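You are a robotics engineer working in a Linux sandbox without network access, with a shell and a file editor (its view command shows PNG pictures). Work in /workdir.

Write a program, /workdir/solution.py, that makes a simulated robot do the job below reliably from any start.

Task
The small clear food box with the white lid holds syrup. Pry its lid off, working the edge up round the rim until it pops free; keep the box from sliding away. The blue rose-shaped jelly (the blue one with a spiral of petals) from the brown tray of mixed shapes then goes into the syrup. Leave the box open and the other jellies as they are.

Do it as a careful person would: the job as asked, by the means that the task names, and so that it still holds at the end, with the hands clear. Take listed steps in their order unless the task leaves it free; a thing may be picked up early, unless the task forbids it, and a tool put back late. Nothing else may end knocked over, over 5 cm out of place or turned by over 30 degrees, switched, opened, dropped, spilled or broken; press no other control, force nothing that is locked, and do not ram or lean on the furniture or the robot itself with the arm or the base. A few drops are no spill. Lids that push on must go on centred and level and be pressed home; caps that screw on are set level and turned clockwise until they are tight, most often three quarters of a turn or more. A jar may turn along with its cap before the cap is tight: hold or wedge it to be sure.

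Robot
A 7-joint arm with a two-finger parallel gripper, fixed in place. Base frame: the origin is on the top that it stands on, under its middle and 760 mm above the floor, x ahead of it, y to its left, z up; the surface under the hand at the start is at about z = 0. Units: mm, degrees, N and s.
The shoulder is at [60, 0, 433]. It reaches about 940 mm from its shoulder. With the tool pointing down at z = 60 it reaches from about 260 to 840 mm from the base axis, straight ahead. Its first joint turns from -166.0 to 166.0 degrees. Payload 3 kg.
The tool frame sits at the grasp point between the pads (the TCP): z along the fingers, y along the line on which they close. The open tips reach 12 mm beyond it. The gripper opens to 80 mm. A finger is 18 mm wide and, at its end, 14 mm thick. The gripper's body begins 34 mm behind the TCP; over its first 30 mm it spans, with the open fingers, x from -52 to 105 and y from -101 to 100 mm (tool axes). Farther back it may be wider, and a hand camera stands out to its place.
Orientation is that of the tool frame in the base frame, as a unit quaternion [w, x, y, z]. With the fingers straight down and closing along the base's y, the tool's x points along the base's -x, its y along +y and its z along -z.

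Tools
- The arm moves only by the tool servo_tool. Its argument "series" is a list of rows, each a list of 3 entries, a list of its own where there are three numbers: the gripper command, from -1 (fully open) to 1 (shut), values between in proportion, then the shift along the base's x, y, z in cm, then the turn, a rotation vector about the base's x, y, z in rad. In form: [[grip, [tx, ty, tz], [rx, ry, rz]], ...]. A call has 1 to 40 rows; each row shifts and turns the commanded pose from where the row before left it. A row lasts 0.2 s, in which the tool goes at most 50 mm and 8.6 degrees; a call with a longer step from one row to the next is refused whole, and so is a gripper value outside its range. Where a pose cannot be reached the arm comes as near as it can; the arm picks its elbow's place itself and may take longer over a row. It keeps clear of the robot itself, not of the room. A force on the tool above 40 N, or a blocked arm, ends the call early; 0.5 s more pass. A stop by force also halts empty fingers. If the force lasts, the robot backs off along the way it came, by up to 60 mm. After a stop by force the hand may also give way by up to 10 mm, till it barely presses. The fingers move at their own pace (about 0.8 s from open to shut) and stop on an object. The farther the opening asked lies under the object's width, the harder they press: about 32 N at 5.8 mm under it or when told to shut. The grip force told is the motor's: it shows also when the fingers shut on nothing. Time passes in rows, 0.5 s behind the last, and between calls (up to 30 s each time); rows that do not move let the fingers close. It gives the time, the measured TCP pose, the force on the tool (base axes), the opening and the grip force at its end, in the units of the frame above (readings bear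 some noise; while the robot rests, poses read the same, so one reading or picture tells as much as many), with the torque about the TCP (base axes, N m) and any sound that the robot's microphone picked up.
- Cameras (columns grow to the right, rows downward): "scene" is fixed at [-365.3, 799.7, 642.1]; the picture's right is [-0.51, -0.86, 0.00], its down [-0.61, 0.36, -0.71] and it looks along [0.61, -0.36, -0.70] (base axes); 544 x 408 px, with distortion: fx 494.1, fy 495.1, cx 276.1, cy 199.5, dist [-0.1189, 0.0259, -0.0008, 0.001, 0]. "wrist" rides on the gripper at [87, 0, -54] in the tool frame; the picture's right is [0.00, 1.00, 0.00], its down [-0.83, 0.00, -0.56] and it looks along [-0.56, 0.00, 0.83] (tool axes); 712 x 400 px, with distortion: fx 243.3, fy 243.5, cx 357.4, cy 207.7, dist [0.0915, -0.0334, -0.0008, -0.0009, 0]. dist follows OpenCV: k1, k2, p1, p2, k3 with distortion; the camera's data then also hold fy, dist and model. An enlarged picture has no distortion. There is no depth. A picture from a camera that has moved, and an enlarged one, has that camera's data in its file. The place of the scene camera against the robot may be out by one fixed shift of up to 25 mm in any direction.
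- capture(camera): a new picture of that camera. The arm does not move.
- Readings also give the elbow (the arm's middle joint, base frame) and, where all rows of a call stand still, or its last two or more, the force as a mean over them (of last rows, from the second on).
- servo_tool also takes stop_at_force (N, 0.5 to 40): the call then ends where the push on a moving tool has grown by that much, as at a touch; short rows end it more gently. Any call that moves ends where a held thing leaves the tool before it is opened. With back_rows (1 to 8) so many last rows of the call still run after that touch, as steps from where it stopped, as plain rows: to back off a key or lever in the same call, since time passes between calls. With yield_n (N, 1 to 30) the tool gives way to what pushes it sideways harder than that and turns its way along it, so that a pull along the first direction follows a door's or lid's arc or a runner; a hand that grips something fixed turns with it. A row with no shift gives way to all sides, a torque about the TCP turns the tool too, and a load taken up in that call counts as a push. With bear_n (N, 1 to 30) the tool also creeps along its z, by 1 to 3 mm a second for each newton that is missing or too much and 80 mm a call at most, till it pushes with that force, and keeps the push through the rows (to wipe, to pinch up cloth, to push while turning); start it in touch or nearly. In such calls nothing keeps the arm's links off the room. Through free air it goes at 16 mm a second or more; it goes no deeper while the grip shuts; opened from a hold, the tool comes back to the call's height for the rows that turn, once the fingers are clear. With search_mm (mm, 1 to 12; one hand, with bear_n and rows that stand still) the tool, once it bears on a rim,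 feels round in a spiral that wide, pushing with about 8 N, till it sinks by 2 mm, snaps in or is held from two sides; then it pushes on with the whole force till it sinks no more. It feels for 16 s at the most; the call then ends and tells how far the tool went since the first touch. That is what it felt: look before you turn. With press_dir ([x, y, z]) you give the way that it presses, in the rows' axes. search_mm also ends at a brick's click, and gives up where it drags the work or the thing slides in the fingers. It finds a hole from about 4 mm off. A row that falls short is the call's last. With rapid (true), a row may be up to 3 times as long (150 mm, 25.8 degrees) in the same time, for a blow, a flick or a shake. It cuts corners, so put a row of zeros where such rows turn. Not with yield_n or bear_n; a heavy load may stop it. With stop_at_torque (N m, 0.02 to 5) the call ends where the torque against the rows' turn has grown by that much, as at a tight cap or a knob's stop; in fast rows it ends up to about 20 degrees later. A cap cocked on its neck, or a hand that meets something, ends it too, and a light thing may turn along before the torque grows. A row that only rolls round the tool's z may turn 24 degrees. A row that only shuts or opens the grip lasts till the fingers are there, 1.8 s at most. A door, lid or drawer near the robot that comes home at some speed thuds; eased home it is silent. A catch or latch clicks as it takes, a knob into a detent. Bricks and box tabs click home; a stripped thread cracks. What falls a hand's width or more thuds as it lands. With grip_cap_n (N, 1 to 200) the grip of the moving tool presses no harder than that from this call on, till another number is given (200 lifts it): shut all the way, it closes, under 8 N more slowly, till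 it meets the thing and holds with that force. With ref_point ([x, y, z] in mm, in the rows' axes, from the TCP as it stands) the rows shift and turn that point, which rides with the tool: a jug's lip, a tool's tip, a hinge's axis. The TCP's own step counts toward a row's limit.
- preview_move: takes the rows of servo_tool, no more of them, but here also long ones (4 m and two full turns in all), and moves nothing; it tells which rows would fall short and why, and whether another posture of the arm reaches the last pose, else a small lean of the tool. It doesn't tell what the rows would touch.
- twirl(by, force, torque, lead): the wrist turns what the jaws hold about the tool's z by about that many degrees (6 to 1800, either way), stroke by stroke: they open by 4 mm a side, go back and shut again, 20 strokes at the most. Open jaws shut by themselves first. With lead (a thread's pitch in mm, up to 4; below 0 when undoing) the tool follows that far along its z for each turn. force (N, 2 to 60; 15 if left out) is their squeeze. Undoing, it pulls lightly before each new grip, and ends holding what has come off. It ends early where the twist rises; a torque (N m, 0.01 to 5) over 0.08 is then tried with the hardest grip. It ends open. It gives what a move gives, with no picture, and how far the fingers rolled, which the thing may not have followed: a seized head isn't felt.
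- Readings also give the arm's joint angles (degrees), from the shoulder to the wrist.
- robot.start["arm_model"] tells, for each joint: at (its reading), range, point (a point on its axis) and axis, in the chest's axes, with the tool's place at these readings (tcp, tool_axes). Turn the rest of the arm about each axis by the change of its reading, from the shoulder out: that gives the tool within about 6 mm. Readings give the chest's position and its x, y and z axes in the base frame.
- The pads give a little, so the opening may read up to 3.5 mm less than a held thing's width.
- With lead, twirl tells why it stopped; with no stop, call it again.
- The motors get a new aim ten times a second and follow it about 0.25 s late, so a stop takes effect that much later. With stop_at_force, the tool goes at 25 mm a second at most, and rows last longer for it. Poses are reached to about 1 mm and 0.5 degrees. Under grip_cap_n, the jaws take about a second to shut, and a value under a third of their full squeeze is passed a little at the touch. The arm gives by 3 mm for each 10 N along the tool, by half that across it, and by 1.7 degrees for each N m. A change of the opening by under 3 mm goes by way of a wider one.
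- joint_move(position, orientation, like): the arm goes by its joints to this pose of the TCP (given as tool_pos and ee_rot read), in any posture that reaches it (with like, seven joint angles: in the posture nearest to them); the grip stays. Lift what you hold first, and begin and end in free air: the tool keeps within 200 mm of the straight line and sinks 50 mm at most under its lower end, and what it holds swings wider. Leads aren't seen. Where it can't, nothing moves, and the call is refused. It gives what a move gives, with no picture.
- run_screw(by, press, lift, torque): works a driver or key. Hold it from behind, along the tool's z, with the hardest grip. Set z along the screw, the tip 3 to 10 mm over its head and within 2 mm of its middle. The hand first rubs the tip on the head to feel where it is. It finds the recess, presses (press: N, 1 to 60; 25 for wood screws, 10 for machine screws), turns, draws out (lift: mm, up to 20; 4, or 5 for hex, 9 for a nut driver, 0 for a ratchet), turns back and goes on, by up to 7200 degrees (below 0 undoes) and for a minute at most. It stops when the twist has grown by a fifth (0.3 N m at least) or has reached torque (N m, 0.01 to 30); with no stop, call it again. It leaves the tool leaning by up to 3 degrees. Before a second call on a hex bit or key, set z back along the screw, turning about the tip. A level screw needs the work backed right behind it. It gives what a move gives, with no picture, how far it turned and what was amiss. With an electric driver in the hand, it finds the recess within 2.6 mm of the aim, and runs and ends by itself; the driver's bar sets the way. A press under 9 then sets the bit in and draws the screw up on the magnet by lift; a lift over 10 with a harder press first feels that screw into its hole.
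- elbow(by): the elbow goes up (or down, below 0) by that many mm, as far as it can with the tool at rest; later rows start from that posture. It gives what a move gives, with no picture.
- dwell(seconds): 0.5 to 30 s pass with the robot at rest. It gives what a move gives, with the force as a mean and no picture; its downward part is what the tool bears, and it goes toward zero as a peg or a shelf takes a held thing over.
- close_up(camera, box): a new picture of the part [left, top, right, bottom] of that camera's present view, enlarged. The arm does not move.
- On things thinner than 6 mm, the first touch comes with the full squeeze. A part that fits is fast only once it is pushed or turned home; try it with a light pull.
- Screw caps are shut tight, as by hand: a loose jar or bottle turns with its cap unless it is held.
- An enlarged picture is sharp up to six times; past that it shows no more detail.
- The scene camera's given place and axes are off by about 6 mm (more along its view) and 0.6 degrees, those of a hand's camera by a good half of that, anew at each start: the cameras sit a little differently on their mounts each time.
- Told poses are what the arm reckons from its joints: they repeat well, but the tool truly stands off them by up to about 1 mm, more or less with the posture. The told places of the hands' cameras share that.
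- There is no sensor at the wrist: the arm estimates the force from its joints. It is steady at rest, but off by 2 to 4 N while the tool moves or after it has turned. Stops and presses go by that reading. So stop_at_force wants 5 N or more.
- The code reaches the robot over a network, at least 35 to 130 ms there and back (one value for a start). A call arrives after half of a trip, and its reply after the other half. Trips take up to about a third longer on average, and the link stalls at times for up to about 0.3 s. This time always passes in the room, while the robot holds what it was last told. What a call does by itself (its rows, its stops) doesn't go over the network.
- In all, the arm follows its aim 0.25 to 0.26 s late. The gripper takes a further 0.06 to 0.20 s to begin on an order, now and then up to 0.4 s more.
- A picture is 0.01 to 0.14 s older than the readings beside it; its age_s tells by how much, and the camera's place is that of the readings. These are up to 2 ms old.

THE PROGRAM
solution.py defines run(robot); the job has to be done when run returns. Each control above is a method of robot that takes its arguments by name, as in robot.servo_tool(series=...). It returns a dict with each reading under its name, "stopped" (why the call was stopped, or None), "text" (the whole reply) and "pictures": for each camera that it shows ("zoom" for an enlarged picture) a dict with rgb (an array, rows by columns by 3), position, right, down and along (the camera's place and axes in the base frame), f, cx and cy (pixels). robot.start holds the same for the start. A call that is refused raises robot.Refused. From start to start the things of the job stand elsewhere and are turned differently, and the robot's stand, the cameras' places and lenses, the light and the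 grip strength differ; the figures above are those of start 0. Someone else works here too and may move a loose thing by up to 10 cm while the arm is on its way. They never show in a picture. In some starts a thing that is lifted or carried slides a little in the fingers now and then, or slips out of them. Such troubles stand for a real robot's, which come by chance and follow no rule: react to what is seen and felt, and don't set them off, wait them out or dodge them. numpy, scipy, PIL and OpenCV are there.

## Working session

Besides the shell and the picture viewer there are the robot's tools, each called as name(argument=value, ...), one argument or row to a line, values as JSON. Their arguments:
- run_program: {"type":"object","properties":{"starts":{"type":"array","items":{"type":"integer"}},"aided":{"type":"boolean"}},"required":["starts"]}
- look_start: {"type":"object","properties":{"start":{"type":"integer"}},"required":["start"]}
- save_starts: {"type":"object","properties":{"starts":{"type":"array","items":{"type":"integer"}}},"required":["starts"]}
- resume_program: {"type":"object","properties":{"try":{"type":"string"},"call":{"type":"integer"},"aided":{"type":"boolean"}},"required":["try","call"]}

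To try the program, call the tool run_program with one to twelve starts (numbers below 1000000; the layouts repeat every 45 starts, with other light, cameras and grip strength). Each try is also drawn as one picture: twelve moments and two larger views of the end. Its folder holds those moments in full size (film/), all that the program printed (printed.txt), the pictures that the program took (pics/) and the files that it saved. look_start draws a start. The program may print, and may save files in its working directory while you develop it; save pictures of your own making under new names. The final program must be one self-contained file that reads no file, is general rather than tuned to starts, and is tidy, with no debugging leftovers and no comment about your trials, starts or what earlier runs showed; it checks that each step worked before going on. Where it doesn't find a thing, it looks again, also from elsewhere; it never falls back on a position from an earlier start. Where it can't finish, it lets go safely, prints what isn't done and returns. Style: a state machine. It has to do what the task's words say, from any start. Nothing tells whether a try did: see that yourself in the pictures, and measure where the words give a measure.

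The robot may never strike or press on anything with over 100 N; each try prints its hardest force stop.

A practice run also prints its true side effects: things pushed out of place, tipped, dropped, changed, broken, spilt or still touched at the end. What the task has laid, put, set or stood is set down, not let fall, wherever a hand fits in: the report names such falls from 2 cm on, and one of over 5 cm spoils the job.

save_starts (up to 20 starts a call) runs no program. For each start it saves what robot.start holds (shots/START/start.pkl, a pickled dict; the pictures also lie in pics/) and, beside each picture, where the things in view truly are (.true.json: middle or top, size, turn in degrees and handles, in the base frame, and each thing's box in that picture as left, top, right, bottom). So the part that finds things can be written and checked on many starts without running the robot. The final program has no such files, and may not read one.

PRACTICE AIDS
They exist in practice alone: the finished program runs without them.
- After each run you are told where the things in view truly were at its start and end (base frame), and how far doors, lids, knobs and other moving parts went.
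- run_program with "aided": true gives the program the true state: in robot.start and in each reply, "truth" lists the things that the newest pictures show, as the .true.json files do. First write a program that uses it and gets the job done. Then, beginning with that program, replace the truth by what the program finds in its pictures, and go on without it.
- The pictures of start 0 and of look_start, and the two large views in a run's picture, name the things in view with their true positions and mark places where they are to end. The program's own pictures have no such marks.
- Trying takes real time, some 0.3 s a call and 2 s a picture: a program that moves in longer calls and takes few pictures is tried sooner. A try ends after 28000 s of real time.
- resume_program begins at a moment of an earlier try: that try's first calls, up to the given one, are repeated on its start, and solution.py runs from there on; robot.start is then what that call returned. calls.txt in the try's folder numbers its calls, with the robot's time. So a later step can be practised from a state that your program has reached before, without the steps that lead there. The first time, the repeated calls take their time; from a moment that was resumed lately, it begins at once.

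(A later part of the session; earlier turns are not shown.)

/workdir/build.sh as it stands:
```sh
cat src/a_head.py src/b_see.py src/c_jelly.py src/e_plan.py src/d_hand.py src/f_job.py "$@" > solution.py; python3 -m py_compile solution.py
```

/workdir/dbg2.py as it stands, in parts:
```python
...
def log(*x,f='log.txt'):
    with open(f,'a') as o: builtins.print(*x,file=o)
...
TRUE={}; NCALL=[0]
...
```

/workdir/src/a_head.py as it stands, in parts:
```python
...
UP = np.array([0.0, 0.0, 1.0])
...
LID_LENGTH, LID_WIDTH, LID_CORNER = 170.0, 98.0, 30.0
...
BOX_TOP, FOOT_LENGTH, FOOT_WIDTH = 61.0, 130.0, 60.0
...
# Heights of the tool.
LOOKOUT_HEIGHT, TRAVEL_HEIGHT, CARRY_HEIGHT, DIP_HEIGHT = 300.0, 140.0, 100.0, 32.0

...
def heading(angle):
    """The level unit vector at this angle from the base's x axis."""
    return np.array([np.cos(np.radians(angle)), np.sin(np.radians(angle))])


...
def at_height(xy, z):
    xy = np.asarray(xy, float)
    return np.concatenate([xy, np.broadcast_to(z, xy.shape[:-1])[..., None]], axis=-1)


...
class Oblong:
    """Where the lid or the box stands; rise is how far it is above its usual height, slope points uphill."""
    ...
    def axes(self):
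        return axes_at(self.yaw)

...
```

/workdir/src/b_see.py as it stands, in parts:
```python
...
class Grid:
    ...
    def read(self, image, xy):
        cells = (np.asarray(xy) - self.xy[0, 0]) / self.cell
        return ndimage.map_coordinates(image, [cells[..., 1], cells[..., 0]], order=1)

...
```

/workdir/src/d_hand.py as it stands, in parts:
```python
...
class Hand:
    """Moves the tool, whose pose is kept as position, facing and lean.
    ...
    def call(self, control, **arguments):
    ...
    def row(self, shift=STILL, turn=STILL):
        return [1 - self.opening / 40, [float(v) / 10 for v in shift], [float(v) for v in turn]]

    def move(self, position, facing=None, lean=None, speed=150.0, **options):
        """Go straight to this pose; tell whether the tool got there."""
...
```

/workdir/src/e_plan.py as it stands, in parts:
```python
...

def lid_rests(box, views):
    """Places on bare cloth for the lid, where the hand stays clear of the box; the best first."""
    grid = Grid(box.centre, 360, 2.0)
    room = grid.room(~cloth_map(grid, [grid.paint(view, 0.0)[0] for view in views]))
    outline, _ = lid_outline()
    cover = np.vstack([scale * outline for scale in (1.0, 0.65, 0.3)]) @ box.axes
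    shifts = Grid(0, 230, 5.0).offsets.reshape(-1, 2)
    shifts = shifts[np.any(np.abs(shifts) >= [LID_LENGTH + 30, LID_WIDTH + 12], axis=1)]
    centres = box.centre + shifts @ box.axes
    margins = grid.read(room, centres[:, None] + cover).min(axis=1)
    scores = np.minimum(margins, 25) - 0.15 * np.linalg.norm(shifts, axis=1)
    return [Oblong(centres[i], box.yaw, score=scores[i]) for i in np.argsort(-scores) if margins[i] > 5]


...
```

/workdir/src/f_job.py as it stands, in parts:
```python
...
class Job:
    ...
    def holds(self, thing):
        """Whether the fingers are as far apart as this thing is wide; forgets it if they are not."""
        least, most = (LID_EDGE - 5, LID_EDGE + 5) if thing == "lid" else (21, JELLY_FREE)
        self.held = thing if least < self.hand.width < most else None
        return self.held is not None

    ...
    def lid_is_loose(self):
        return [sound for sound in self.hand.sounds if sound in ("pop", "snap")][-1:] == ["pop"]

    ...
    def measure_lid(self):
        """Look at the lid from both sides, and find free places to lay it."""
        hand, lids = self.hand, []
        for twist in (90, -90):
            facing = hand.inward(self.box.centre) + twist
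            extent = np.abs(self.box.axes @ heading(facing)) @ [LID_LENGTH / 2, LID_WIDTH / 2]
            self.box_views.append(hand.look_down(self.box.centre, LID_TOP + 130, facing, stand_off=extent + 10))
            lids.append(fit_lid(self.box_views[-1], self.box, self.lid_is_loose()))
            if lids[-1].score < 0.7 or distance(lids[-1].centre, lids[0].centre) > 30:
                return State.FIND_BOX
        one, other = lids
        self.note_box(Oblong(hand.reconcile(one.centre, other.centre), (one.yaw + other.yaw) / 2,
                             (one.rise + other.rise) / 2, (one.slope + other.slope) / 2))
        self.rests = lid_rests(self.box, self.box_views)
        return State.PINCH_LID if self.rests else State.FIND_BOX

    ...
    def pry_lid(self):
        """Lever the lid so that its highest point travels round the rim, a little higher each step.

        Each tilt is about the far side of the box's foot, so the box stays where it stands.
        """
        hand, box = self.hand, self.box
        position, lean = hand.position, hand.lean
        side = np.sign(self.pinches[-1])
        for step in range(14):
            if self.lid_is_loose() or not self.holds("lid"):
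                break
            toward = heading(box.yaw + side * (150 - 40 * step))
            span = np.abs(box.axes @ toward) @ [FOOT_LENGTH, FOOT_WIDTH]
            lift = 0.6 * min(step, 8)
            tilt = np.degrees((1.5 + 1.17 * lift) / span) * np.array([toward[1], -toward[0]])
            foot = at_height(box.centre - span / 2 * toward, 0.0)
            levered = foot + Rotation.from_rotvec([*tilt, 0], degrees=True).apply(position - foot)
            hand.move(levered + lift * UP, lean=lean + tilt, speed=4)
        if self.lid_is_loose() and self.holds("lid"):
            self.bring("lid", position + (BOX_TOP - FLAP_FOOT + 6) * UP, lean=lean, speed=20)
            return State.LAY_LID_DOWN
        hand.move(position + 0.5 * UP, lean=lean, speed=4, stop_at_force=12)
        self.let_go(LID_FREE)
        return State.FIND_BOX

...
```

```bash
cd /workdir && cut -c1-150 runs/003_start0/printed.txt | tail -12; cat > dbg4.py <<'E'


def run(robot):
    robot.start.setdefault('arm_model',{'point':[[60,0,0]]})
    h=Hand(robot); h.opening=0
    box=Oblong(np.array([96.,730.]),90.); p0,l0=h.position.copy(),h.lean.copy(); side=1
    def loose(): return [s for s in h.sounds if s in('pop','snap')][-1:]==['pop']
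    def st(x): log(x,h.reading['clock'],(h.measured-p0).round(1),h.reading['contact_force'],h.reading['ft_torque'],h.sounds[-1:],[ (t['centre'][2],t.get('tilt')) for k,t in TRUE.items() if k!='rose jelly'])
    def lever(ang,deg,lift=0,speed=4):
        toward=heading(box.yaw+side*ang); span=np.abs(box.axes@toward)@[FOOT_LENGTH,FOOT_WIDTH]
        tilt=deg*np.array([toward[1],-toward[0]]); foot=at_height(box.centre-span/2*toward,0.)
        h.move(foot+Rotation.from_rotvec([*tilt,0],degrees=True).apply(p0-foot)+lift*UP,lean=l0+tilt,speed=speed); st(f'lever {ang} {deg} {lift}')
    def home():
        h.move(p0+0.5*UP,lean=l0,speed=6)
        if loose(): h.move(p0-3*UP,lean=l0,speed=6); h.move(p0,lean=l0,speed=6)
        st('home')
    lever(0,0,6)
    for k in range(3):
        if not loose(): h.call('dwell',seconds=4); st('dwell')
    home()
    for ang in (90,180,135,45,-45,-135):
        for deg in (1.5,3,5):
            if not loose(): lever(ang,deg,1)
        home()
E
sh build.sh dbg2.py dbg4.py; sed -n 10,14p runs/024_start20/calls.txt | cut -c1-100
```

```text
joint angles: [77.5, 34.6, 17.8, 115.5, -18.9, 32.6, 18.3]
elbow: [87.9, 244.0, 648.0]
joints allow a turn about the tool's z of: [140.0, -250.0]
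chest position: [0.1, -0.2, 432.9]
chest axes: [[1.0, 0.0, 0.0], [0.0, 1.0, 0.0], [0.0, 0.0, 1.0]]
dict_keys(['stopped', 'text', 'clock', 'tool_pos', 'ee_rot', 'contact_force', 'ft_torque', 'gripper_width', 'gripper_force', 'joint angles', 'elbow', 
 t 5.7 p [ -0.2 524.4  22.8] F [ 2.4 -6.3  2.6] T [ 0.74 -0.06 -0.52] w 80.1 gf 0.1 
 t 7.8 p [ -0.2 524.4  22.8] F [ 2.1 -6.2  1.1] T [ 0.56  0.01 -0.58] w 0.0 gf 24.0 
 t 9.7 p [ -0.1 523.7 199.8] F [ 0.9 -5.1 -2.2] T [ 0.52 -0.03 -0.63] w 79.8 gf 0.0 
 t 12.9 p [258.8 639.4 120.6] F [ 0.1 -0.1  0.6] T [0.12 0.15 0.06] w 79.8 gf 0.0 
2.55 times; it has an f, cx and cy of its own
[{'name': 'food box', 'centre': [0.0, 654.0, 30.0], 'size': [162.0, 90.0, 61.0], 'yaw': -90.0, 'tilt': 0, 'foot_top_z': [0.0, 61.0]}, {'name': 'rose j
10 16.2 s capture
11 19.6 s servo_tool
12 21.1 s servo_tool
13 22.1 s servo_tool
14 23.4 s servo_tool
```

resume_program(
  try="024_start20",
  call=12,
  aided=true,
)

```text
start 20: the program ran to its end; ended at 46 s after 22 calls; force stops 0; side effects: food box/cap is still touched; picture: runs/025_start20/film.png
truly, at the start (base frame, mm): food box middle [96.0, 730.0, 30.0], turned -90.0 degrees; rose jelly middle [308.0, 617.0, 13.0]; dessert fork middle [213.0, 492.0, 7.0], turned 92.0 degrees; fork tray middle [201.0, 480.0, 8.0], turned -89.0 degrees; dessert fork middle [190.0, 468.0, 7.0], turned -88.0 degrees; rose jelly middle [307.0, 532.0, 13.0]; rose jelly middle [306.0, 573.0, 13.0]; daisy jelly middle [350.0, 529.0, 12.0]; lid middle [96.0, 730.0, 59.0], turned -90.0 degrees; flower jelly middle [350.0, 572.0, 12.0]; leaf jelly middle [258.0, 350.0, 13.0]; leaf jelly middle [303.0, 373.0, 13.0]; star jelly middle [350.0, 615.0, 13.0]; dahlia jelly middle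 [392.0, 531.0, 13.0]; blossom jelly middle [350.0, 389.0, 11.0]; daisy jelly middle [345.0, 655.0, 12.0]
truly, at the end (base frame, mm): food box middle [95.0, 730.0, 30.0], turned -90.0 degrees; lid middle [95.0, 730.0, 61.0], turned -90.0 degrees; dessert fork middle [213.0, 492.0, 7.0], turned 92.0 degrees; fork tray middle [201.0, 480.0, 8.0], turned -89.0 degrees; dessert fork middle [190.0, 468.0, 7.0], turned -88.0 degrees; kitchen scale tare button middle [199.0, 1015.0, 19.0], slid to -0.0 (shut 0.0, open 2.0); rose jelly middle [307.0, 532.0, 13.0]; flower jelly middle [350.0, 572.0, 12.0]; coin middle [390.0, 785.0, 1.0], turned -10.0 degrees; flower jelly middle [390.0, 663.0, 12.0]; daisy jelly middle [350.0, 529.0, 12.0]; heart jelly middle [392.0, 613.0, 12.0]; coin middle [395.0, 862.0, 1.0], turned -50.0 degrees; coin middle [385.0, 895.0, 1.0], turned -90.0 degrees; swirl jelly middle [392.0, 573.0, 14.0]; dahlia jelly middle [433.0, 659.0, 13.0]
truly, parts that move: kitchen scale tare button slides from 0 (shut) to 2 (open) mm: -0 at the start, -0 to -0 on the way, -0 at the end
```

```bash
cd /workdir && cat $(ls -d runs/* | tail -1)/log.txt
```

```text
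lever 0 0 6 23.3 [-0.4 -0.1  6.1] [0.1, 0.7, 0.5] [-0.17, 0.02, -0.11] ['pop'] [(30.0, 0), (66.0, 0)]
home 27.2 [-0.3  0.2  0.9] [-0.1, 0.1, 2.8] [-0.22, 0.01, 0.02] ['pop'] [(30.0, 0), (61.0, 0)]
home 30.3 [-0.3  0.3  0.9] [-0.2, -1.2, 2.8] [-0.09, 0.02, 0.02] ['pop'] [(30.0, 0), (61.0, 0)]
home 33.4 [-0.3  0.3  1. ] [-0.7, 0.9, 2.1] [-0.25, -0.04, 0.01] ['pop'] [(30.0, 0), (61.0, 0)]
home 36.5 [-0.4  0.2  1. ] [-0.2, -0.7, 3.1] [0.02, -0.04, 0.01] ['pop'] [(30.0, 0), (61.0, 0)]
home 39.6 [-0.6 -0.2  0.9] [0.0, 1.1, 2.7] [-0.03, -0.04, -0.04] ['pop'] [(30.0, 0), (61.0, 0)]
home 42.7 [-0.4  0.4  0.9] [0.8, -2.2, 3.8] [0.21, -0.02, 0.02] ['pop'] [(30.0, 0), (61.0, 0)]
home 45.8 [-0.5  0.3  0.9] [1.2, -1.1, 3.3] [0.05, 0.07, 0.07] ['pop'] [(30.0, 0), (61.0, 0)]
```

```bash
cd /workdir && python3 - <<'E'
s=open('dbg4.py').read()
s=s[:s.index("    lever(0,0,6)")]+'''    st('start')
    for k in range(1,20):
        if loose(): break
        h.run([h.row((0,0,0.5))]+[h.row()]*4); st(f'up {k/2}')
'''
open('dbg4.py','w').write(s)
E
sh build.sh dbg2.py dbg4.py; cut -c1-170 runs/004_start0/printed.txt; cut -c1-170 runs/005_start13/printed.txt
```

```text
 t 4.7 p [ 27.8 523.3 224. ] F [-0.6 -4.9 -0.7] T [ 0.18 -0.3  -0.5 ] w 80.1 gf 0.1 
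 t 5.4 p [ 27.2 523.4 222.5] F [-1.  -4.2  0.1] T [ 0.19 -0.38 -0.64] w 80.1 gf 0.0 
[-14.1 431.2 203.9]
 t 6.5 p [ 26.2 524.1 222.4] F [-1.1 -4.5 -0.1] T [ 0.29 -0.39 -0.57] w 80.1 gf 0.0 
 t 7.3 p [ 19.2 528.6 221.2] F [-1.4 -4.6 -0.7] T [ 0.25 -0.28 -0.58] w 80.1 gf 0.0 
 t 8.7 p [  9.  534.9 206.8] F [ 0.4 -3.9 -0.4] T [ 0.13 -0.3  -0.35] w 80.1 gf 0.1 
[-36.5 445.9 183.8]
 t 9.8 p [  9.2 534.8 206.7] F [ 0.3 -3.9 -0.6] T [ 0.09 -0.24 -0.38] w 80.1 gf 0.1 
 t 10.5 p [  9.1 534.8 206.8] F [ 0.3 -3.9 -0.6] T [ 0.12 -0.25 -0.35] w 80.1 gf 0.1 
 t 11.3 p [  9.1 534.8 206.8] F [ 0.3 -3.7 -0.6] T [ 0.11 -0.32 -0.4 ] w 80.1 gf 0.0 
[-36.5 445.8 183.8]
 t 12.4 p [  9.1 534.8 206.8] F [ 0.3 -3.9 -0.5] T [ 0.17 -0.31 -0.36] w 80.1 gf 0.0 
 t 5.4 p [ 49.9 746.2 200.3] F [ 1.3 -0.5  3.4] T [-0.43  0.02  0.19] w 80.1 gf 0.0 q [106  53 -23 104 -21 -29  34] 
 t 7.4 p [ 50.8 746.3  92. ] F [0.8 0.5 3.5] T [-0.58 -0.04  0.18] w 80.1 gf 0.0 q [101  67 -14  94  -7 -32  19] 
[ 49.4 651.6  56.5]
 t 9.3 p [ 49.5 745.4 199. ] F [2.  0.2 2.1] T [-0.4   0.    0.22] w 80.1 gf 0.0 q [ 99  51 -12 105 -11 -28  18] 
 t 11.3 p [ -0.8 765.6 201.5] F [ 1.8 -0.6  2.1] T [-0.39  0.14  0.16] w 80.1 gf 0.0 q [141  69 -52  97  19   0  50] 
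 t 13.3 p [ -2.5 765.   91.2] F [-0.6 -1.   3.4] T [-0.47  0.15  0.02] w 80.1 gf 0.1 q [139  85 -51  87  22  -2  57] 
[-51.8 683.5  55. ]
 t 15.1 p [ -0.9 765.  199.9] F [0.9 1.1 1.3] T [-0.41  0.17  0.07] w 80.1 gf 0.0 q [141  69 -52  97  19   0  50] 
 t 17.6 p [ -3.7 824.8 200.3] F [ 0.3 -1.5  3.9] T [-0.22  0.15  0.2 ] w 80.1 gf 0.0 q [128  83 -56  52   4  52  88] 
 t 19.4 p [ -3.2 822.8 107.4] F [ 0.4 -2.   2. ] T [-0.15  0.14  0.22] w 80.1 gf 0.0 q [116  97 -54  27   2  58  94] ['out of reach, approached as far as the arm can: row
[-90.1 780.8  72.8]
 t 21.0 p [ -4.2 823.8 199.6] F [ 1.1 -2.5  1.6] T [-0.09  0.09  0.19] w 80.1 gf 0.0 q [125  79 -48  52  -7  51  92] 
```

resume_program(
  try="024_start20",
  call=12,
  aided=true,
)

```text
start 20: the program ran to its end; ended at 34 s after 8 calls; force stops 0; side effects: food box/cap is still touched; picture: runs/026_start20/film.png
truly, at the start (base frame, mm): food box middle [96.0, 730.0, 30.0], turned -90.0 degrees; rose jelly middle [308.0, 617.0, 13.0]; dessert fork middle [213.0, 492.0, 7.0], turned 92.0 degrees; fork tray middle [201.0, 480.0, 8.0], turned -89.0 degrees; dessert fork middle [190.0, 468.0, 7.0], turned -88.0 degrees; rose jelly middle [307.0, 532.0, 13.0]; rose jelly middle [306.0, 573.0, 13.0]; daisy jelly middle [350.0, 529.0, 12.0]; lid middle [96.0, 730.0, 59.0], turned -90.0 degrees; flower jelly middle [350.0, 572.0, 12.0]; leaf jelly middle [258.0, 350.0, 13.0]; leaf jelly middle [303.0, 373.0, 13.0]; star jelly middle [350.0, 615.0, 13.0]; dahlia jelly middle [392.0, 531.0, 13.0]; blossom jelly middle [350.0, 389.0, 11.0]; daisy jelly middle [345.0, 655.0, 12.0]
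truly, at the end (base frame, mm): food box middle [94.0, 730.0, 30.0], turned -90.0 degrees; lid middle [95.0, 730.0, 63.0], turned -90.0 degrees; dessert fork middle [213.0, 492.0, 7.0], turned 92.0 degrees; fork tray middle [201.0, 480.0, 8.0], turned -89.0 degrees; dessert fork middle [190.0, 468.0, 7.0], turned -88.0 degrees; kitchen scale tare button middle [199.0, 1015.0, 19.0], slid to -0.0 (shut 0.0, open 2.0); rose jelly middle [307.0, 532.0, 13.0]; flower jelly middle [350.0, 572.0, 12.0]; coin middle [390.0, 785.0, 1.0], turned -10.0 degrees; flower jelly middle [390.0, 663.0, 12.0]; daisy jelly middle [350.0, 529.0, 12.0]; heart jelly middle [392.0, 613.0, 12.0]; coin middle [395.0, 862.0, 1.0], turned -50.0 degrees; coin middle [385.0, 895.0, 1.0], turned -90.0 degrees; swirl jelly middle [392.0, 573.0, 14.0]; dahlia jelly middle [433.0, 659.0, 13.0]
truly, parts that move: kitchen scale tare button slides from 0 (shut) to 2 (open) mm: -0 at the start, -0 to -0 on the way, -0 at the end
```

```bash
cd /workdir && cat $(ls -d runs/* | tail -1)/log.txt
```

```text
start 21.1 [0. 0. 0.] [0.2, 1.5, 0.2] [-0.05, 0.01, 0.06] [] []
up 0.5 22.7 [0. 0. 0.] [0.5, 1.5, 0.3] [-0.04, 0.0, 0.07] [] [(30.0, 0), (59.0, 0)]
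up 1.0 25.0 [ 0.1 -0.3  0.4] [-0.7, 1.1, -1.8] [-0.06, 0.08, 0.13] [] [(31.0, 0), (60.0, 0)]
up 1.5 26.6 [ 0.1 -0.2  0.5] [-0.2, 1.0, -2.0] [-0.08, 0.1, 0.09] [] [(31.0, 0), (60.0, 0)]
up 2.0 28.1 [ 0.1 -0.6  0.8] [-0.1, 0.8, -1.8] [-0.06, 0.12, 0.09] [] [(31.0, 1), (60.0, 1)]
up 2.5 29.7 [ 0.2 -0.6  1.3] [0.3, 1.2, -2.3] [-0.11, 0.15, 0.06] [] [(31.0, 1), (60.0, 1)]
up 3.0 31.3 [ 0.2 -0.4  2. ] [-0.4, 1.9, -5.5] [-0.2, 0.13, 0.04] [] [(31.0, 1), (60.0, 1)]
up 3.5 32.8 [ 0.3 -0.5  2.5] [-0.3, 1.9, -5.4] [-0.21, 0.1, 0.01] [] [(31.0, 2), (60.0, 2)]
up 4.0 34.4 [-0.8  0.   4.6] [-3.7, 1.7, -1.1] [-0.3, -0.07, -0.01] ['pop'] [(30.0, 0), (63.0, 1)]
```

```bash
cd /workdir && python3 - <<'E'
s=open('src/f_job.py').read()
a=s.index("            toward = heading(box.yaw + side"); b=s.index('        if self.lid_is_loose() and self.holds("lid"):')
s=s[:a]+'''            toward = heading(box.yaw + side * (150 - 40 * step))
            tilt = 1.5 * np.array([toward[1], -toward[0]])
            span = np.abs(box.axes @ toward) @ [FOOT_LENGTH, FOOT_WIDTH]
            foot = at_height(box.centre - span / 2 * toward, 0.0)
            levered = foot + Rotation.from_rotvec([*tilt, 0], degrees=True).apply(position - foot)
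            hand.move(levered + min(step, 9) * UP, lean=lean + tilt, speed=4)
'''+s[b:]
s=s.replace("lid_rests(self.box, self.box_views)","lid_rests(self.box, self.box_views, gap=32 if self.lid_is_loose() else 12)")
open('src/f_job.py','w').write(s)
s=open('src/e_plan.py').read()
s=s.replace('''def lid_rests(box, views):
    """Places on bare cloth for the lid, where the hand stays clear of the box; the best first."""''','''def lid_rests(box, views, gap):
    """Places on bare cloth for the lid, at least this gap from the box; the best first."""''').replace("[LID_LENGTH + 30, LID_WIDTH + 12]","[LID_LENGTH + 18 + gap, LID_WIDTH + gap]")
open('src/e_plan.py','w').write(s)
s=open('src/a_head.py').read()
s=s.replace("300.0, 140.0, 100.0, 32.0","300.0, 140.0, 103.0, 32.0")
open('src/a_head.py','w').write(s)
E
sh build.sh dbg2.py; sed -n '/== PICK/,/== CHECK/p' runs/024_start20/moves.txt | grep -v "^==\|capture" | sed 's/box \[[^|]*|//; s/lid \[[^|]*|//; s/\[ *[-0-9 ]*\] \[/[/' | cut -c1-150 | tail -9
```

```text
87 128.2 [306.6, 639.4, 43.0] [1.3, 0.7, 0.1] 48.3 0.0    lly [308,638,13]  t
88 131.3 [306.9, 639.0, 17.9] [-1.3, -0.7, 1.7] 48.3 0.1    lly [308,638,13]  t
89 133.5 [306.9, 639.1, 18.0] [-1.7, -0.6, 1.6] 35.2 2.3    lly [308,638,14]  t
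90 136.4 [307.0, 639.1, 99.0] [0.0, 0.5, -1.1] 35.2 2.4    lly [311,638,88]  t
91 140.0 [65.2, 737.8, 99.5] [0.2, -0.6, -1.0] 35.2 2.1    lly [70,737,89]  t
93 141.4 [98.6, 739.4, 98.8] [-0.1, 0.8, -1.1] 35.2 2.0    lly [103,738,88]  t
94 145.6 [97.8, 739.2, 31.9] [1.5, -2.0, 0.9] 35.4 2.8    lly [102,738,22]  t
95 146.9 [98.0, 739.2, 30.9] [1.0, -2.4, -0.8] 43.4 0.0    lly [102,736,22]  t
96 150.3 [98.3, 739.0, 99.1] [-1.0, -1.2, 0.5] 43.4 0.0    lly [102,736,22]  t
```

run_program(
  starts=[62,66,68,72,73,48,53,71],
  aided=true,
)

```text
start 62: the program ran to its end; ended at 135 s after 82 calls; force stops 0; side effects: none; picture: runs/027_start62/film.png
truly, at the start (base frame, mm): food box middle [539.0, 540.0, 30.0], turned -135.0 degrees; rose jelly middle [512.0, 148.0, 13.0]
truly, at the end (base frame, mm): food box middle [539.0, 539.0, 30.0], turned -134.0 degrees; lid middle [599.0, 439.0, 13.0], turned -135.0 degrees; kitchen scale tare button middle [717.0, 506.0, 19.0], slid to -0.0 (shut 0.0, open 2.0); kitchen scale middle [817.0, 485.0, 9.0], turned -135.0 degrees; coin middle [764.0, 290.0, 1.0], turned -135.0 degrees; coin middle [747.0, 260.0, 1.0], turned -95.0 degrees; coin middle [689.0, 209.0, 1.0], turned -55.0 degrees; daisy jelly middle [566.0, 149.0, 12.0]; flower jelly middle [603.0, 122.0, 12.0]; star jelly middle [541.0, 117.0, 13.0]; rose jelly middle [480.0, 118.0, 13.0]
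truly, parts that move: kitchen scale tare button slides from 0 (shut) to 2 (open) mm: -0 at the start, -0 to -0 on the way, -0 at the end
Done: the lid is off and the blue rose jelly is in the syrup.

start 66: the program ran to its end; ended at 124 s after 75 calls; force stops 0; side effects: none; picture: runs/027_start66/film.png
truly, at the start (base frame, mm): food box middle [925.0, -50.0, 30.0], turned 180.0 degrees; rose jelly middle [617.0, -308.0, 13.0]
truly, at the end (base frame, mm): food box middle [925.0, -51.0, 30.0], turned -179.0 degrees; lid middle [891.0, -161.0, 13.0], turned 178.0 degrees; kitchen scale tare button middle [1015.0, -199.0, 19.0], slid to -0.0 (shut 0.0, open 2.0); kitchen scale middle [1070.0, -285.0, 9.0], turned 180.0 degrees; coin middle [895.0, -385.0, 1.0], turned 180.0 degrees; coin middle [862.0, -395.0, 1.0], turned -140.0 degrees; coin middle [785.0, -390.0, 1.0], turned -100.0 degrees; daisy jelly middle [655.0, -345.0, 12.0]; star jelly middle [615.0, -350.0, 13.0]; rose jelly middle [573.0, -306.0, 13.0]; flower jelly middle [663.0, -391.0, 12.0]; dessert fork middle [492.0, -213.0, 7.0], turned 2.0 degrees; flower jelly middle [572.0, -350.0, 12.0]; rose jelly middle [532.0, -307.0, 13.0]; fork tray middle [480.0, -201.0, 8.0], turned -179.0 degrees; heart jelly middle [613.0, -392.0, 12.0]
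truly, parts that move: kitchen scale tare button slides from 0 (shut) to 2 (open) mm: -0 at the start, -0 to -0 on the way, -0 at the end
Done: the lid is off and the blue rose jelly is in the syrup.

start 68: the program ran to its end; ended at 120 s after 72 calls; force stops 0; side effects: none; picture: runs/027_start68/film.png
truly, at the start (base frame, mm): food box middle [91.0, 780.0, 30.0], turned -90.0 degrees; rose jelly middle [258.0, 667.0, 13.0]; dessert fork middle [140.0, 518.0, 7.0], turned -88.0 degrees; fork tray middle [151.0, 530.0, 8.0], turned -89.0 degrees; dessert fork middle [163.0, 542.0, 7.0], turned 92.0 degrees
truly, at the end (base frame, mm): food box middle [91.0, 780.0, 30.0], turned -90.0 degrees; lid middle [-40.0, 780.0, 13.0], turned -90.0 degrees; daisy jelly middle [295.0, 705.0, 12.0]; rose jelly middle [256.0, 623.0, 13.0]; dessert fork middle [163.0, 542.0, 7.0], turned 92.0 degrees; star jelly middle [300.0, 665.0, 13.0]; fork tray middle [151.0, 530.0, 8.0], turned -89.0 degrees; rose jelly middle [257.0, 582.0, 13.0]; dessert fork middle [140.0, 518.0, 7.0], turned -88.0 degrees; flower jelly middle [300.0, 622.0, 12.0]; flower jelly middle [341.0, 713.0, 12.0]; coin middle [340.0, 835.0, 1.0], turned -10.0 degrees; kitchen scale tare button middle [149.0, 1065.0, 19.0], slid to -0.0 (shut 0.0, open 2.0); heart jelly middle [342.0, 663.0, 12.0]; daisy jelly middle [300.0, 579.0, 12.0]; coin middle [345.0, 912.0, 1.0], turned -50.0 degrees
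truly, parts that move: kitchen scale tare button slides from 0 (shut) to 2 (open) mm: -0 at the start, -0 to -0 on the way, -0 at the end
Done: the lid is off and the blue rose jelly is in the syrup.

start 72: the program ran to its end; ended at 127 s after 78 calls; force stops 0; side effects: none; picture: runs/027_start72/film.png
truly, at the start (base frame, mm): food box middle [469.0, 563.0, 30.0], turned -135.0 degrees; rose jelly middle [654.0, 219.0, 13.0]; lid middle [469.0, 563.0, 59.0], turned -135.0 degrees
truly, at the end (base frame, mm): food box middle [469.0, 562.0, 30.0], turned -135.0 degrees; lid middle [557.0, 477.0, 13.0], turned -135.0 degrees; dessert fork middle [498.0, 198.0, 7.0], turned 47.0 degrees; fork tray middle [482.0, 197.0, 8.0], turned -134.0 degrees; dessert fork middle [465.0, 197.0, 7.0], turned -133.0 degrees; kitchen scale tare button middle [858.0, 577.0, 19.0], slid to -0.0 (shut 0.0, open 2.0); rose jelly middle [622.0, 189.0, 13.0]; daisy jelly middle [708.0, 220.0, 12.0]; rose jelly middle [593.0, 159.0, 13.0]; star jelly middle [682.0, 188.0, 13.0]
truly, parts that move: kitchen scale tare button slides from 0 (shut) to 2 (open) mm: -0 at the start, -0 to -0 on the way, -0 at the end
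Done: the lid is off and the blue rose jelly is in the syrup.

start 73: the program ran to its end; ended at 127 s after 79 calls; force stops 0; side effects: none; picture: runs/027_start73/film.png
truly, at the start (base frame, mm): food box middle [6.0, 680.0, 30.0], turned -90.0 degrees; rose jelly middle [308.0, 567.0, 13.0]; dessert fork middle [190.0, 418.0, 7.0], turned -88.0 degrees; fork tray middle [201.0, 430.0, 8.0], turned -89.0 degrees; leaf jelly middle [258.0, 300.0, 13.0]; dessert fork middle [213.0, 442.0, 7.0], turned 92.0 degrees; leaf jelly middle [272.0, 264.0, 13.0]; leaf jelly middle [303.0, 323.0, 13.0]; leaf jelly middle [308.0, 286.0, 13.0]; leaf jelly middle [292.0, 234.0, 13.0]; rose jelly middle [307.0, 482.0, 13.0]; blossom jelly middle [350.0, 339.0, 11.0]; leaf jelly middle [329.0, 258.0, 13.0]; blossom jelly middle [365.0, 297.0, 11.0]; leaf jelly middle [305.0, 200.0, 13.0]; rose jelly middle [306.0, 523.0, 13.0]
truly, at the end (base frame, mm): food box middle [9.0, 679.0, 30.0], turned -90.0 degrees; lid middle [114.0, 681.0, 13.0], turned -90.0 degrees; dessert fork middle [213.0, 442.0, 7.0], turned 92.0 degrees; fork tray middle [201.0, 430.0, 8.0], turned -89.0 degrees; rose jelly middle [306.0, 523.0, 13.0]; dessert fork middle [190.0, 418.0, 7.0], turned -88.0 degrees; daisy jelly middle [345.0, 605.0, 12.0]; kitchen scale tare button middle [199.0, 965.0, 19.0], slid to -0.0 (shut 0.0, open 2.0); rose jelly middle [307.0, 482.0, 13.0]; flower jelly middle [350.0, 522.0, 12.0]; flower jelly middle [390.0, 613.0, 12.0]; coin middle [390.0, 735.0, 1.0], turned -10.0 degrees; daisy jelly middle [350.0, 479.0, 12.0]; coin middle [395.0, 812.0, 1.0], turned -50.0 degrees; coin middle [385.0, 845.0, 1.0], turned -90.0 degrees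; dahlia jelly middle [433.0, 609.0, 13.0]
truly, parts that move: kitchen scale tare button slides from 0 (shut) to 2 (open) mm: -0 at the start, -0 to -0 on the way, -0 at the end
Done: the lid is off and the blue rose jelly is in the syrup.

start 48: the program ran to its end; ended at 114 s after 76 calls; force stops 0; side effects: none; picture: runs/027_start48/film.png
truly, at the start (base frame, mm): food box middle [679.0, 608.0, 30.0], turned -135.0 degrees; rose jelly middle [654.0, 219.0, 13.0]; blossom jelly middle [504.0, -13.0, 11.0]; blossom jelly middle [527.0, -60.0, 11.0]; blossom jelly middle [548.0, -21.0, 11.0]; blossom jelly middle [484.0, -52.0, 11.0]; blossom jelly middle [523.0, 28.0, 11.0]; barcode sticker middle [534.0, -187.0, 46.0], turned -163.0 degrees; leaf jelly middle [451.0, -15.0, 13.0]; leaf jelly middle [456.0, 20.0, 13.0]; blossom jelly middle [574.0, 13.0, 11.0]; blossom jelly middle [516.0, -102.0, 11.0]; leaf tray middle [507.0, -38.0, 9.0], turned -108.0 degrees; blossom jelly middle [473.0, -95.0, 11.0]; leaf jelly middle [433.0, -51.0, 13.0]; leaf jelly middle [478.0, 50.0, 13.0]
truly, at the end (base frame, mm): food box middle [678.0, 609.0, 30.0], turned -135.0 degrees; lid middle [742.0, 509.0, 13.0], turned -134.0 degrees; kitchen scale tare button middle [858.0, 577.0, 19.0], slid to -0.0 (shut 0.0, open 2.0); kitchen scale middle [958.0, 555.0, 9.0], turned -135.0 degrees; daisy jelly middle [708.0, 220.0, 12.0]; coin middle [905.0, 361.0, 1.0], turned -135.0 degrees; coin middle [831.0, 279.0, 1.0], turned -55.0 degrees; coin middle [889.0, 330.0, 1.0], turned -95.0 degrees; rose jelly middle [622.0, 189.0, 13.0]; star jelly middle [682.0, 188.0, 13.0]; dessert fork middle [498.0, 198.0, 7.0], turned 47.0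 degrees; fork tray middle [482.0, 197.0, 8.0], turned -134.0 degrees
truly, parts that move: kitchen scale tare button slides from 0 (shut) to 2 (open) mm: -0 at the start, -0 to -0 on the way, -0 at the end
Done: the lid is off and the blue rose jelly is in the syrup.

start 53: the program ran to its end; ended at 125 s after 76 calls; force stops 0; side effects: none; picture: runs/027_start53/film.png
truly, at the start (base frame, mm): food box middle [422.0, 540.0, 30.0], turned -135.0 degrees; rose jelly middle [618.0, 183.0, 13.0]; dessert fork middle [463.0, 162.0, 7.0], turned 47.0 degrees; fork tray middle [446.0, 162.0, 8.0], turned -134.0 degrees; dessert fork middle [430.0, 161.0, 7.0], turned -133.0 degrees; rose jelly middle [557.0, 124.0, 13.0]; leaf jelly middle [443.0, 14.0, 13.0]; rose jelly middle [586.0, 153.0, 13.0]; daisy jelly middle [586.0, 92.0, 12.0]; leaf jelly middle [395.0, 30.0, 13.0]; blossom jelly middle [488.0, -8.0, 11.0]; flower jelly middle [616.0, 122.0, 12.0]; leaf jelly middle [421.0, -15.0, 13.0]; leaf jelly middle [379.0, -5.0, 13.0]; dahlia jelly middle [618.0, 63.0, 13.0]; blossom jelly middle [539.0, -22.0, 11.0]
truly, at the end (base frame, mm): food box middle [422.0, 538.0, 30.0], turned -135.0 degrees; lid middle [503.0, 459.0, 13.0], turned -135.0 degrees; fork tray middle [446.0, 162.0, 8.0], turned -134.0 degrees; dessert fork middle [463.0, 162.0, 7.0], turned 47.0 degrees; dessert fork middle [430.0, 161.0, 7.0], turned -133.0 degrees
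truly, parts that move: kitchen scale tare button slides from 0 (shut) to 2 (open) mm: -0 at the start, -0 to -0 on the way, -0 at the end
Done: the lid is off and the blue rose jelly is in the syrup.

start 71: the program ran to its end; ended at 122 s after 76 calls; force stops 0; side effects: none; picture: runs/027_start71/film.png
truly, at the start (base frame, mm): food box middle [0.0, 563.0, 30.0], turned -90.0 degrees; rose jelly middle [258.0, 567.0, 13.0]; blossom jelly middle [300.0, 339.0, 11.0]; blossom jelly middle [347.0, 366.0, 11.0]; leaf jelly middle [253.0, 323.0, 13.0]; blossom jelly middle [352.0, 322.0, 11.0]; blossom jelly middle [315.0, 297.0, 11.0]; leaf jelly middle [258.0, 287.0, 13.0]; daisy jelly middle [299.0, 479.0, 12.0]; rose jelly middle [257.0, 482.0, 13.0]; dahlia jelly middle [342.0, 481.0, 13.0]; blossom jelly middle [365.0, 280.0, 11.0]; leaf jelly middle [208.0, 300.0, 13.0]; leaf jelly middle [279.0, 258.0, 13.0]; leaf tray middle [335.0, 282.0, 9.0], turned -63.0 degrees; blossom jelly middle [329.0, 256.0, 11.0]
truly, at the end (base frame, mm): food box middle [-2.0, 562.0, 30.0], turned -90.0 degrees; lid middle [121.0, 638.0, 13.0], turned -91.0 degrees; dessert fork middle [162.0, 442.0, 7.0], turned 92.0 degrees; fork tray middle [151.0, 430.0, 8.0], turned -89.0 degrees; dessert fork middle [140.0, 418.0, 7.0], turned -88.0 degrees; rose jelly middle [255.0, 523.0, 13.0]; rose jelly middle [257.0, 482.0, 13.0]; daisy jelly middle [295.0, 606.0, 12.0]; star jelly middle [300.0, 565.0, 13.0]; flower jelly middle [299.0, 522.0, 12.0]; daisy jelly middle [299.0, 479.0, 12.0]; swirl jelly middle [342.0, 523.0, 14.0]; heart jelly middle [342.0, 563.0, 12.0]; flower jelly middle [340.0, 613.0, 12.0]; leaf jelly middle [208.0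, 300.0, 13.0]; dahlia jelly middle [342.0, 481.0, 13.0]
Done: the lid is off and the blue rose jelly is in the syrup.
```

```bash
cd /workdir && for r in runs/027*; do echo "${r#*start}: $(awk '{printf "%s ", substr($2,1,2) substr($2,index($2,"_")+1,1)}' $r/log.txt) steps $(sed -n '/== PRY/,/pop/p' $r/moves.txt | grep -vc '^==') $(grep CHECK $r/log.txt | tail -1 | grep -o 'box \[[-0-9,]*\]\|lly \[[-0-9,]*\]' | tr '\n' ' ') held: $(grep -E 'PICK' $r/log.txt | tail -1 | sed 's/.*PICK_ROSE [0-9.]* //; s/cpu.*lly/lly/' | cut -c1-55)"; done; echo; grep -h -E "^[0-9]+ PICK" runs/02[1-4]*/log.txt | sed 's/.*PICK_ROSE [0-9.]* //; s/cpu.*lly/lly/' | cut -c1-50 | awk '{printf "%s | ", $0; if(NR%3==0) print ""}'
```

```text
48: FIB MEL PIL PRL LAL FIB FIR MER SLR MER PIR CAR DIR CHR DoD  steps 3 box [678,609,30] lly [672,605,14]  held: [668. 234. 102.] l0 w35.5 lly [669,232,98]  t | lid [74
53: FIB MEL PIL PRL LAL FIB FIR MER SLR MER PIR CAR DIR CHR DoD  steps 6 box [422,538,30] lly [424,536,14]  held: [633. 201. 102.] l0 w35.3 lly [634,200,98]  t | lid [50
62: FIB MEL PIL PRL LAL FIB FIR MER SLR MER PIR CAR DIR CHR DoD  steps 5 box [539,539,30] lly [536,539,14]  held: [527. 164. 102.] l0 w35.0 lly [527,162,98]  t | lid [59
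66: FIB MEL PIL PRL LAL FIB FIR MER SLR MER PIR CAR DIR CHR DoD  steps 1 box [925,-51,30] lly [916,-53,14]  held: [ 640. -308.  102.] l0 w34.8 lly [639,-308,98]  t | lid
68: FIB MEL PIL PRL LAL FIB FIR MER SLR MER PIR CAR DIR CHR DoD  steps 2 box [91,780,30] lly [91,767,14]  held: [254. 688. 104.] l0 w34.8 lly [256,688,99]  t | lid [-4
71: FIB MEL PIL PRL LAL FIB FIR MER SLR MER PIR CAR DIR CHR DoD  steps 3 box [-2,562,30] lly [1,560,14]  held: [256. 587. 102.] l0 w31.4 lly [258,586,98]  t | lid [12
72: FIB MEL PIL PRL LAL FIB FIR MER SLR MER PIR CAR DIR CHR DoD  steps 5 box [469,562,30] lly [470,560,14]  held: [669. 234. 102.] l0 w34.6 lly [669,233,98]  t 
73: FIB MEL PIL PRL LAL FIB FIR MER SLR MER PIR CAR DIR CHR DoD  steps 6 box [9,679,30] lly [11,679,14]  held: [306. 590. 102.] l0 w33.5 lly [307,589,98]  t | lid [11

[309. 688. 100.] l0 w35.8 lly [309,687,95]  t  | [260. 585. 100.] l0 w33.2 lly [259,585,95]  t  | [307. 641. 100.] l0 w34.9 lly [308,640,95]  t  | 
[ 30. 682.  27.] l0 w43.6 lly [62,694,14]  t  | [258. 487.  99.] l0 w35.1 lly [261,486,83]  t  | [ 639. -306.  100.] l0 w34.3 lly [638,-307,95]  t  | 
[ 574. -350.  100.] l0 w34.8 lly [903,-48,14]  t | | [708. 272. 100.] l0 w35.6 lly [707,271,95]  t | li | [254. 642. 100.] l0 w35.4 lly [255,641,95]  t | li | 
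[114. 661. 100.] l0 w34.1 lly [114,660,94]  t | li | [307. 636.  84.] l0 w44.4 lly [314,629,13]  t  | [314. 628. 100.] l0 w35.6 lly [316,628,98]  t  | 
[636. 272. 100.] l0 w33.8 lly [635,271,95]  t | li | [532. 433.  98.] l0 w35.9 lly [529,435,98]  t | li | [255. 640. 100.] l0 w31.5 lly [256,640,95]  t | li | 
[637. 272.  99.] l0 w34.3 lly [636,272,95]  t  | [705. 270. 100.] l0 w35.9 lly [704,270,95]  t | li | [596. 495.  72.] l0 w43.5 lly [594,498,13]  t | li | 
[594. 492. 100.] l0 w43.8 lly [575,520,18]  t | li | [579. 515. 100.] l0 w33.4 lly [576,514,91]  t | li | [301. 640.  83.] l0 w44.4 lly [311,627,13]  t | li | 
[305. 639. 100.] l0 w35.8 lly [306,639,98]  t | li | [307. 644.  99.] l0 w35.0 lly [305,643,98]  t | li | [307. 588. 100.] l0 w35.1 lly [307,587,96]  t | li | 
[306. 688. 100.] l0 w35.9 lly [307,688,96]  t | li | [670. 232. 100.] l0 w33.2 lly [669,232,96]  t | li | [308. 638. 100.] l0 w34.6 lly [308,638,95]  t  | 
[307. 639.  99.] l0 w35.2 lly [311,638,88]  t  | [668. 303. 100.] l0 w34.1 lly [668,302,96]  t | li | 
```

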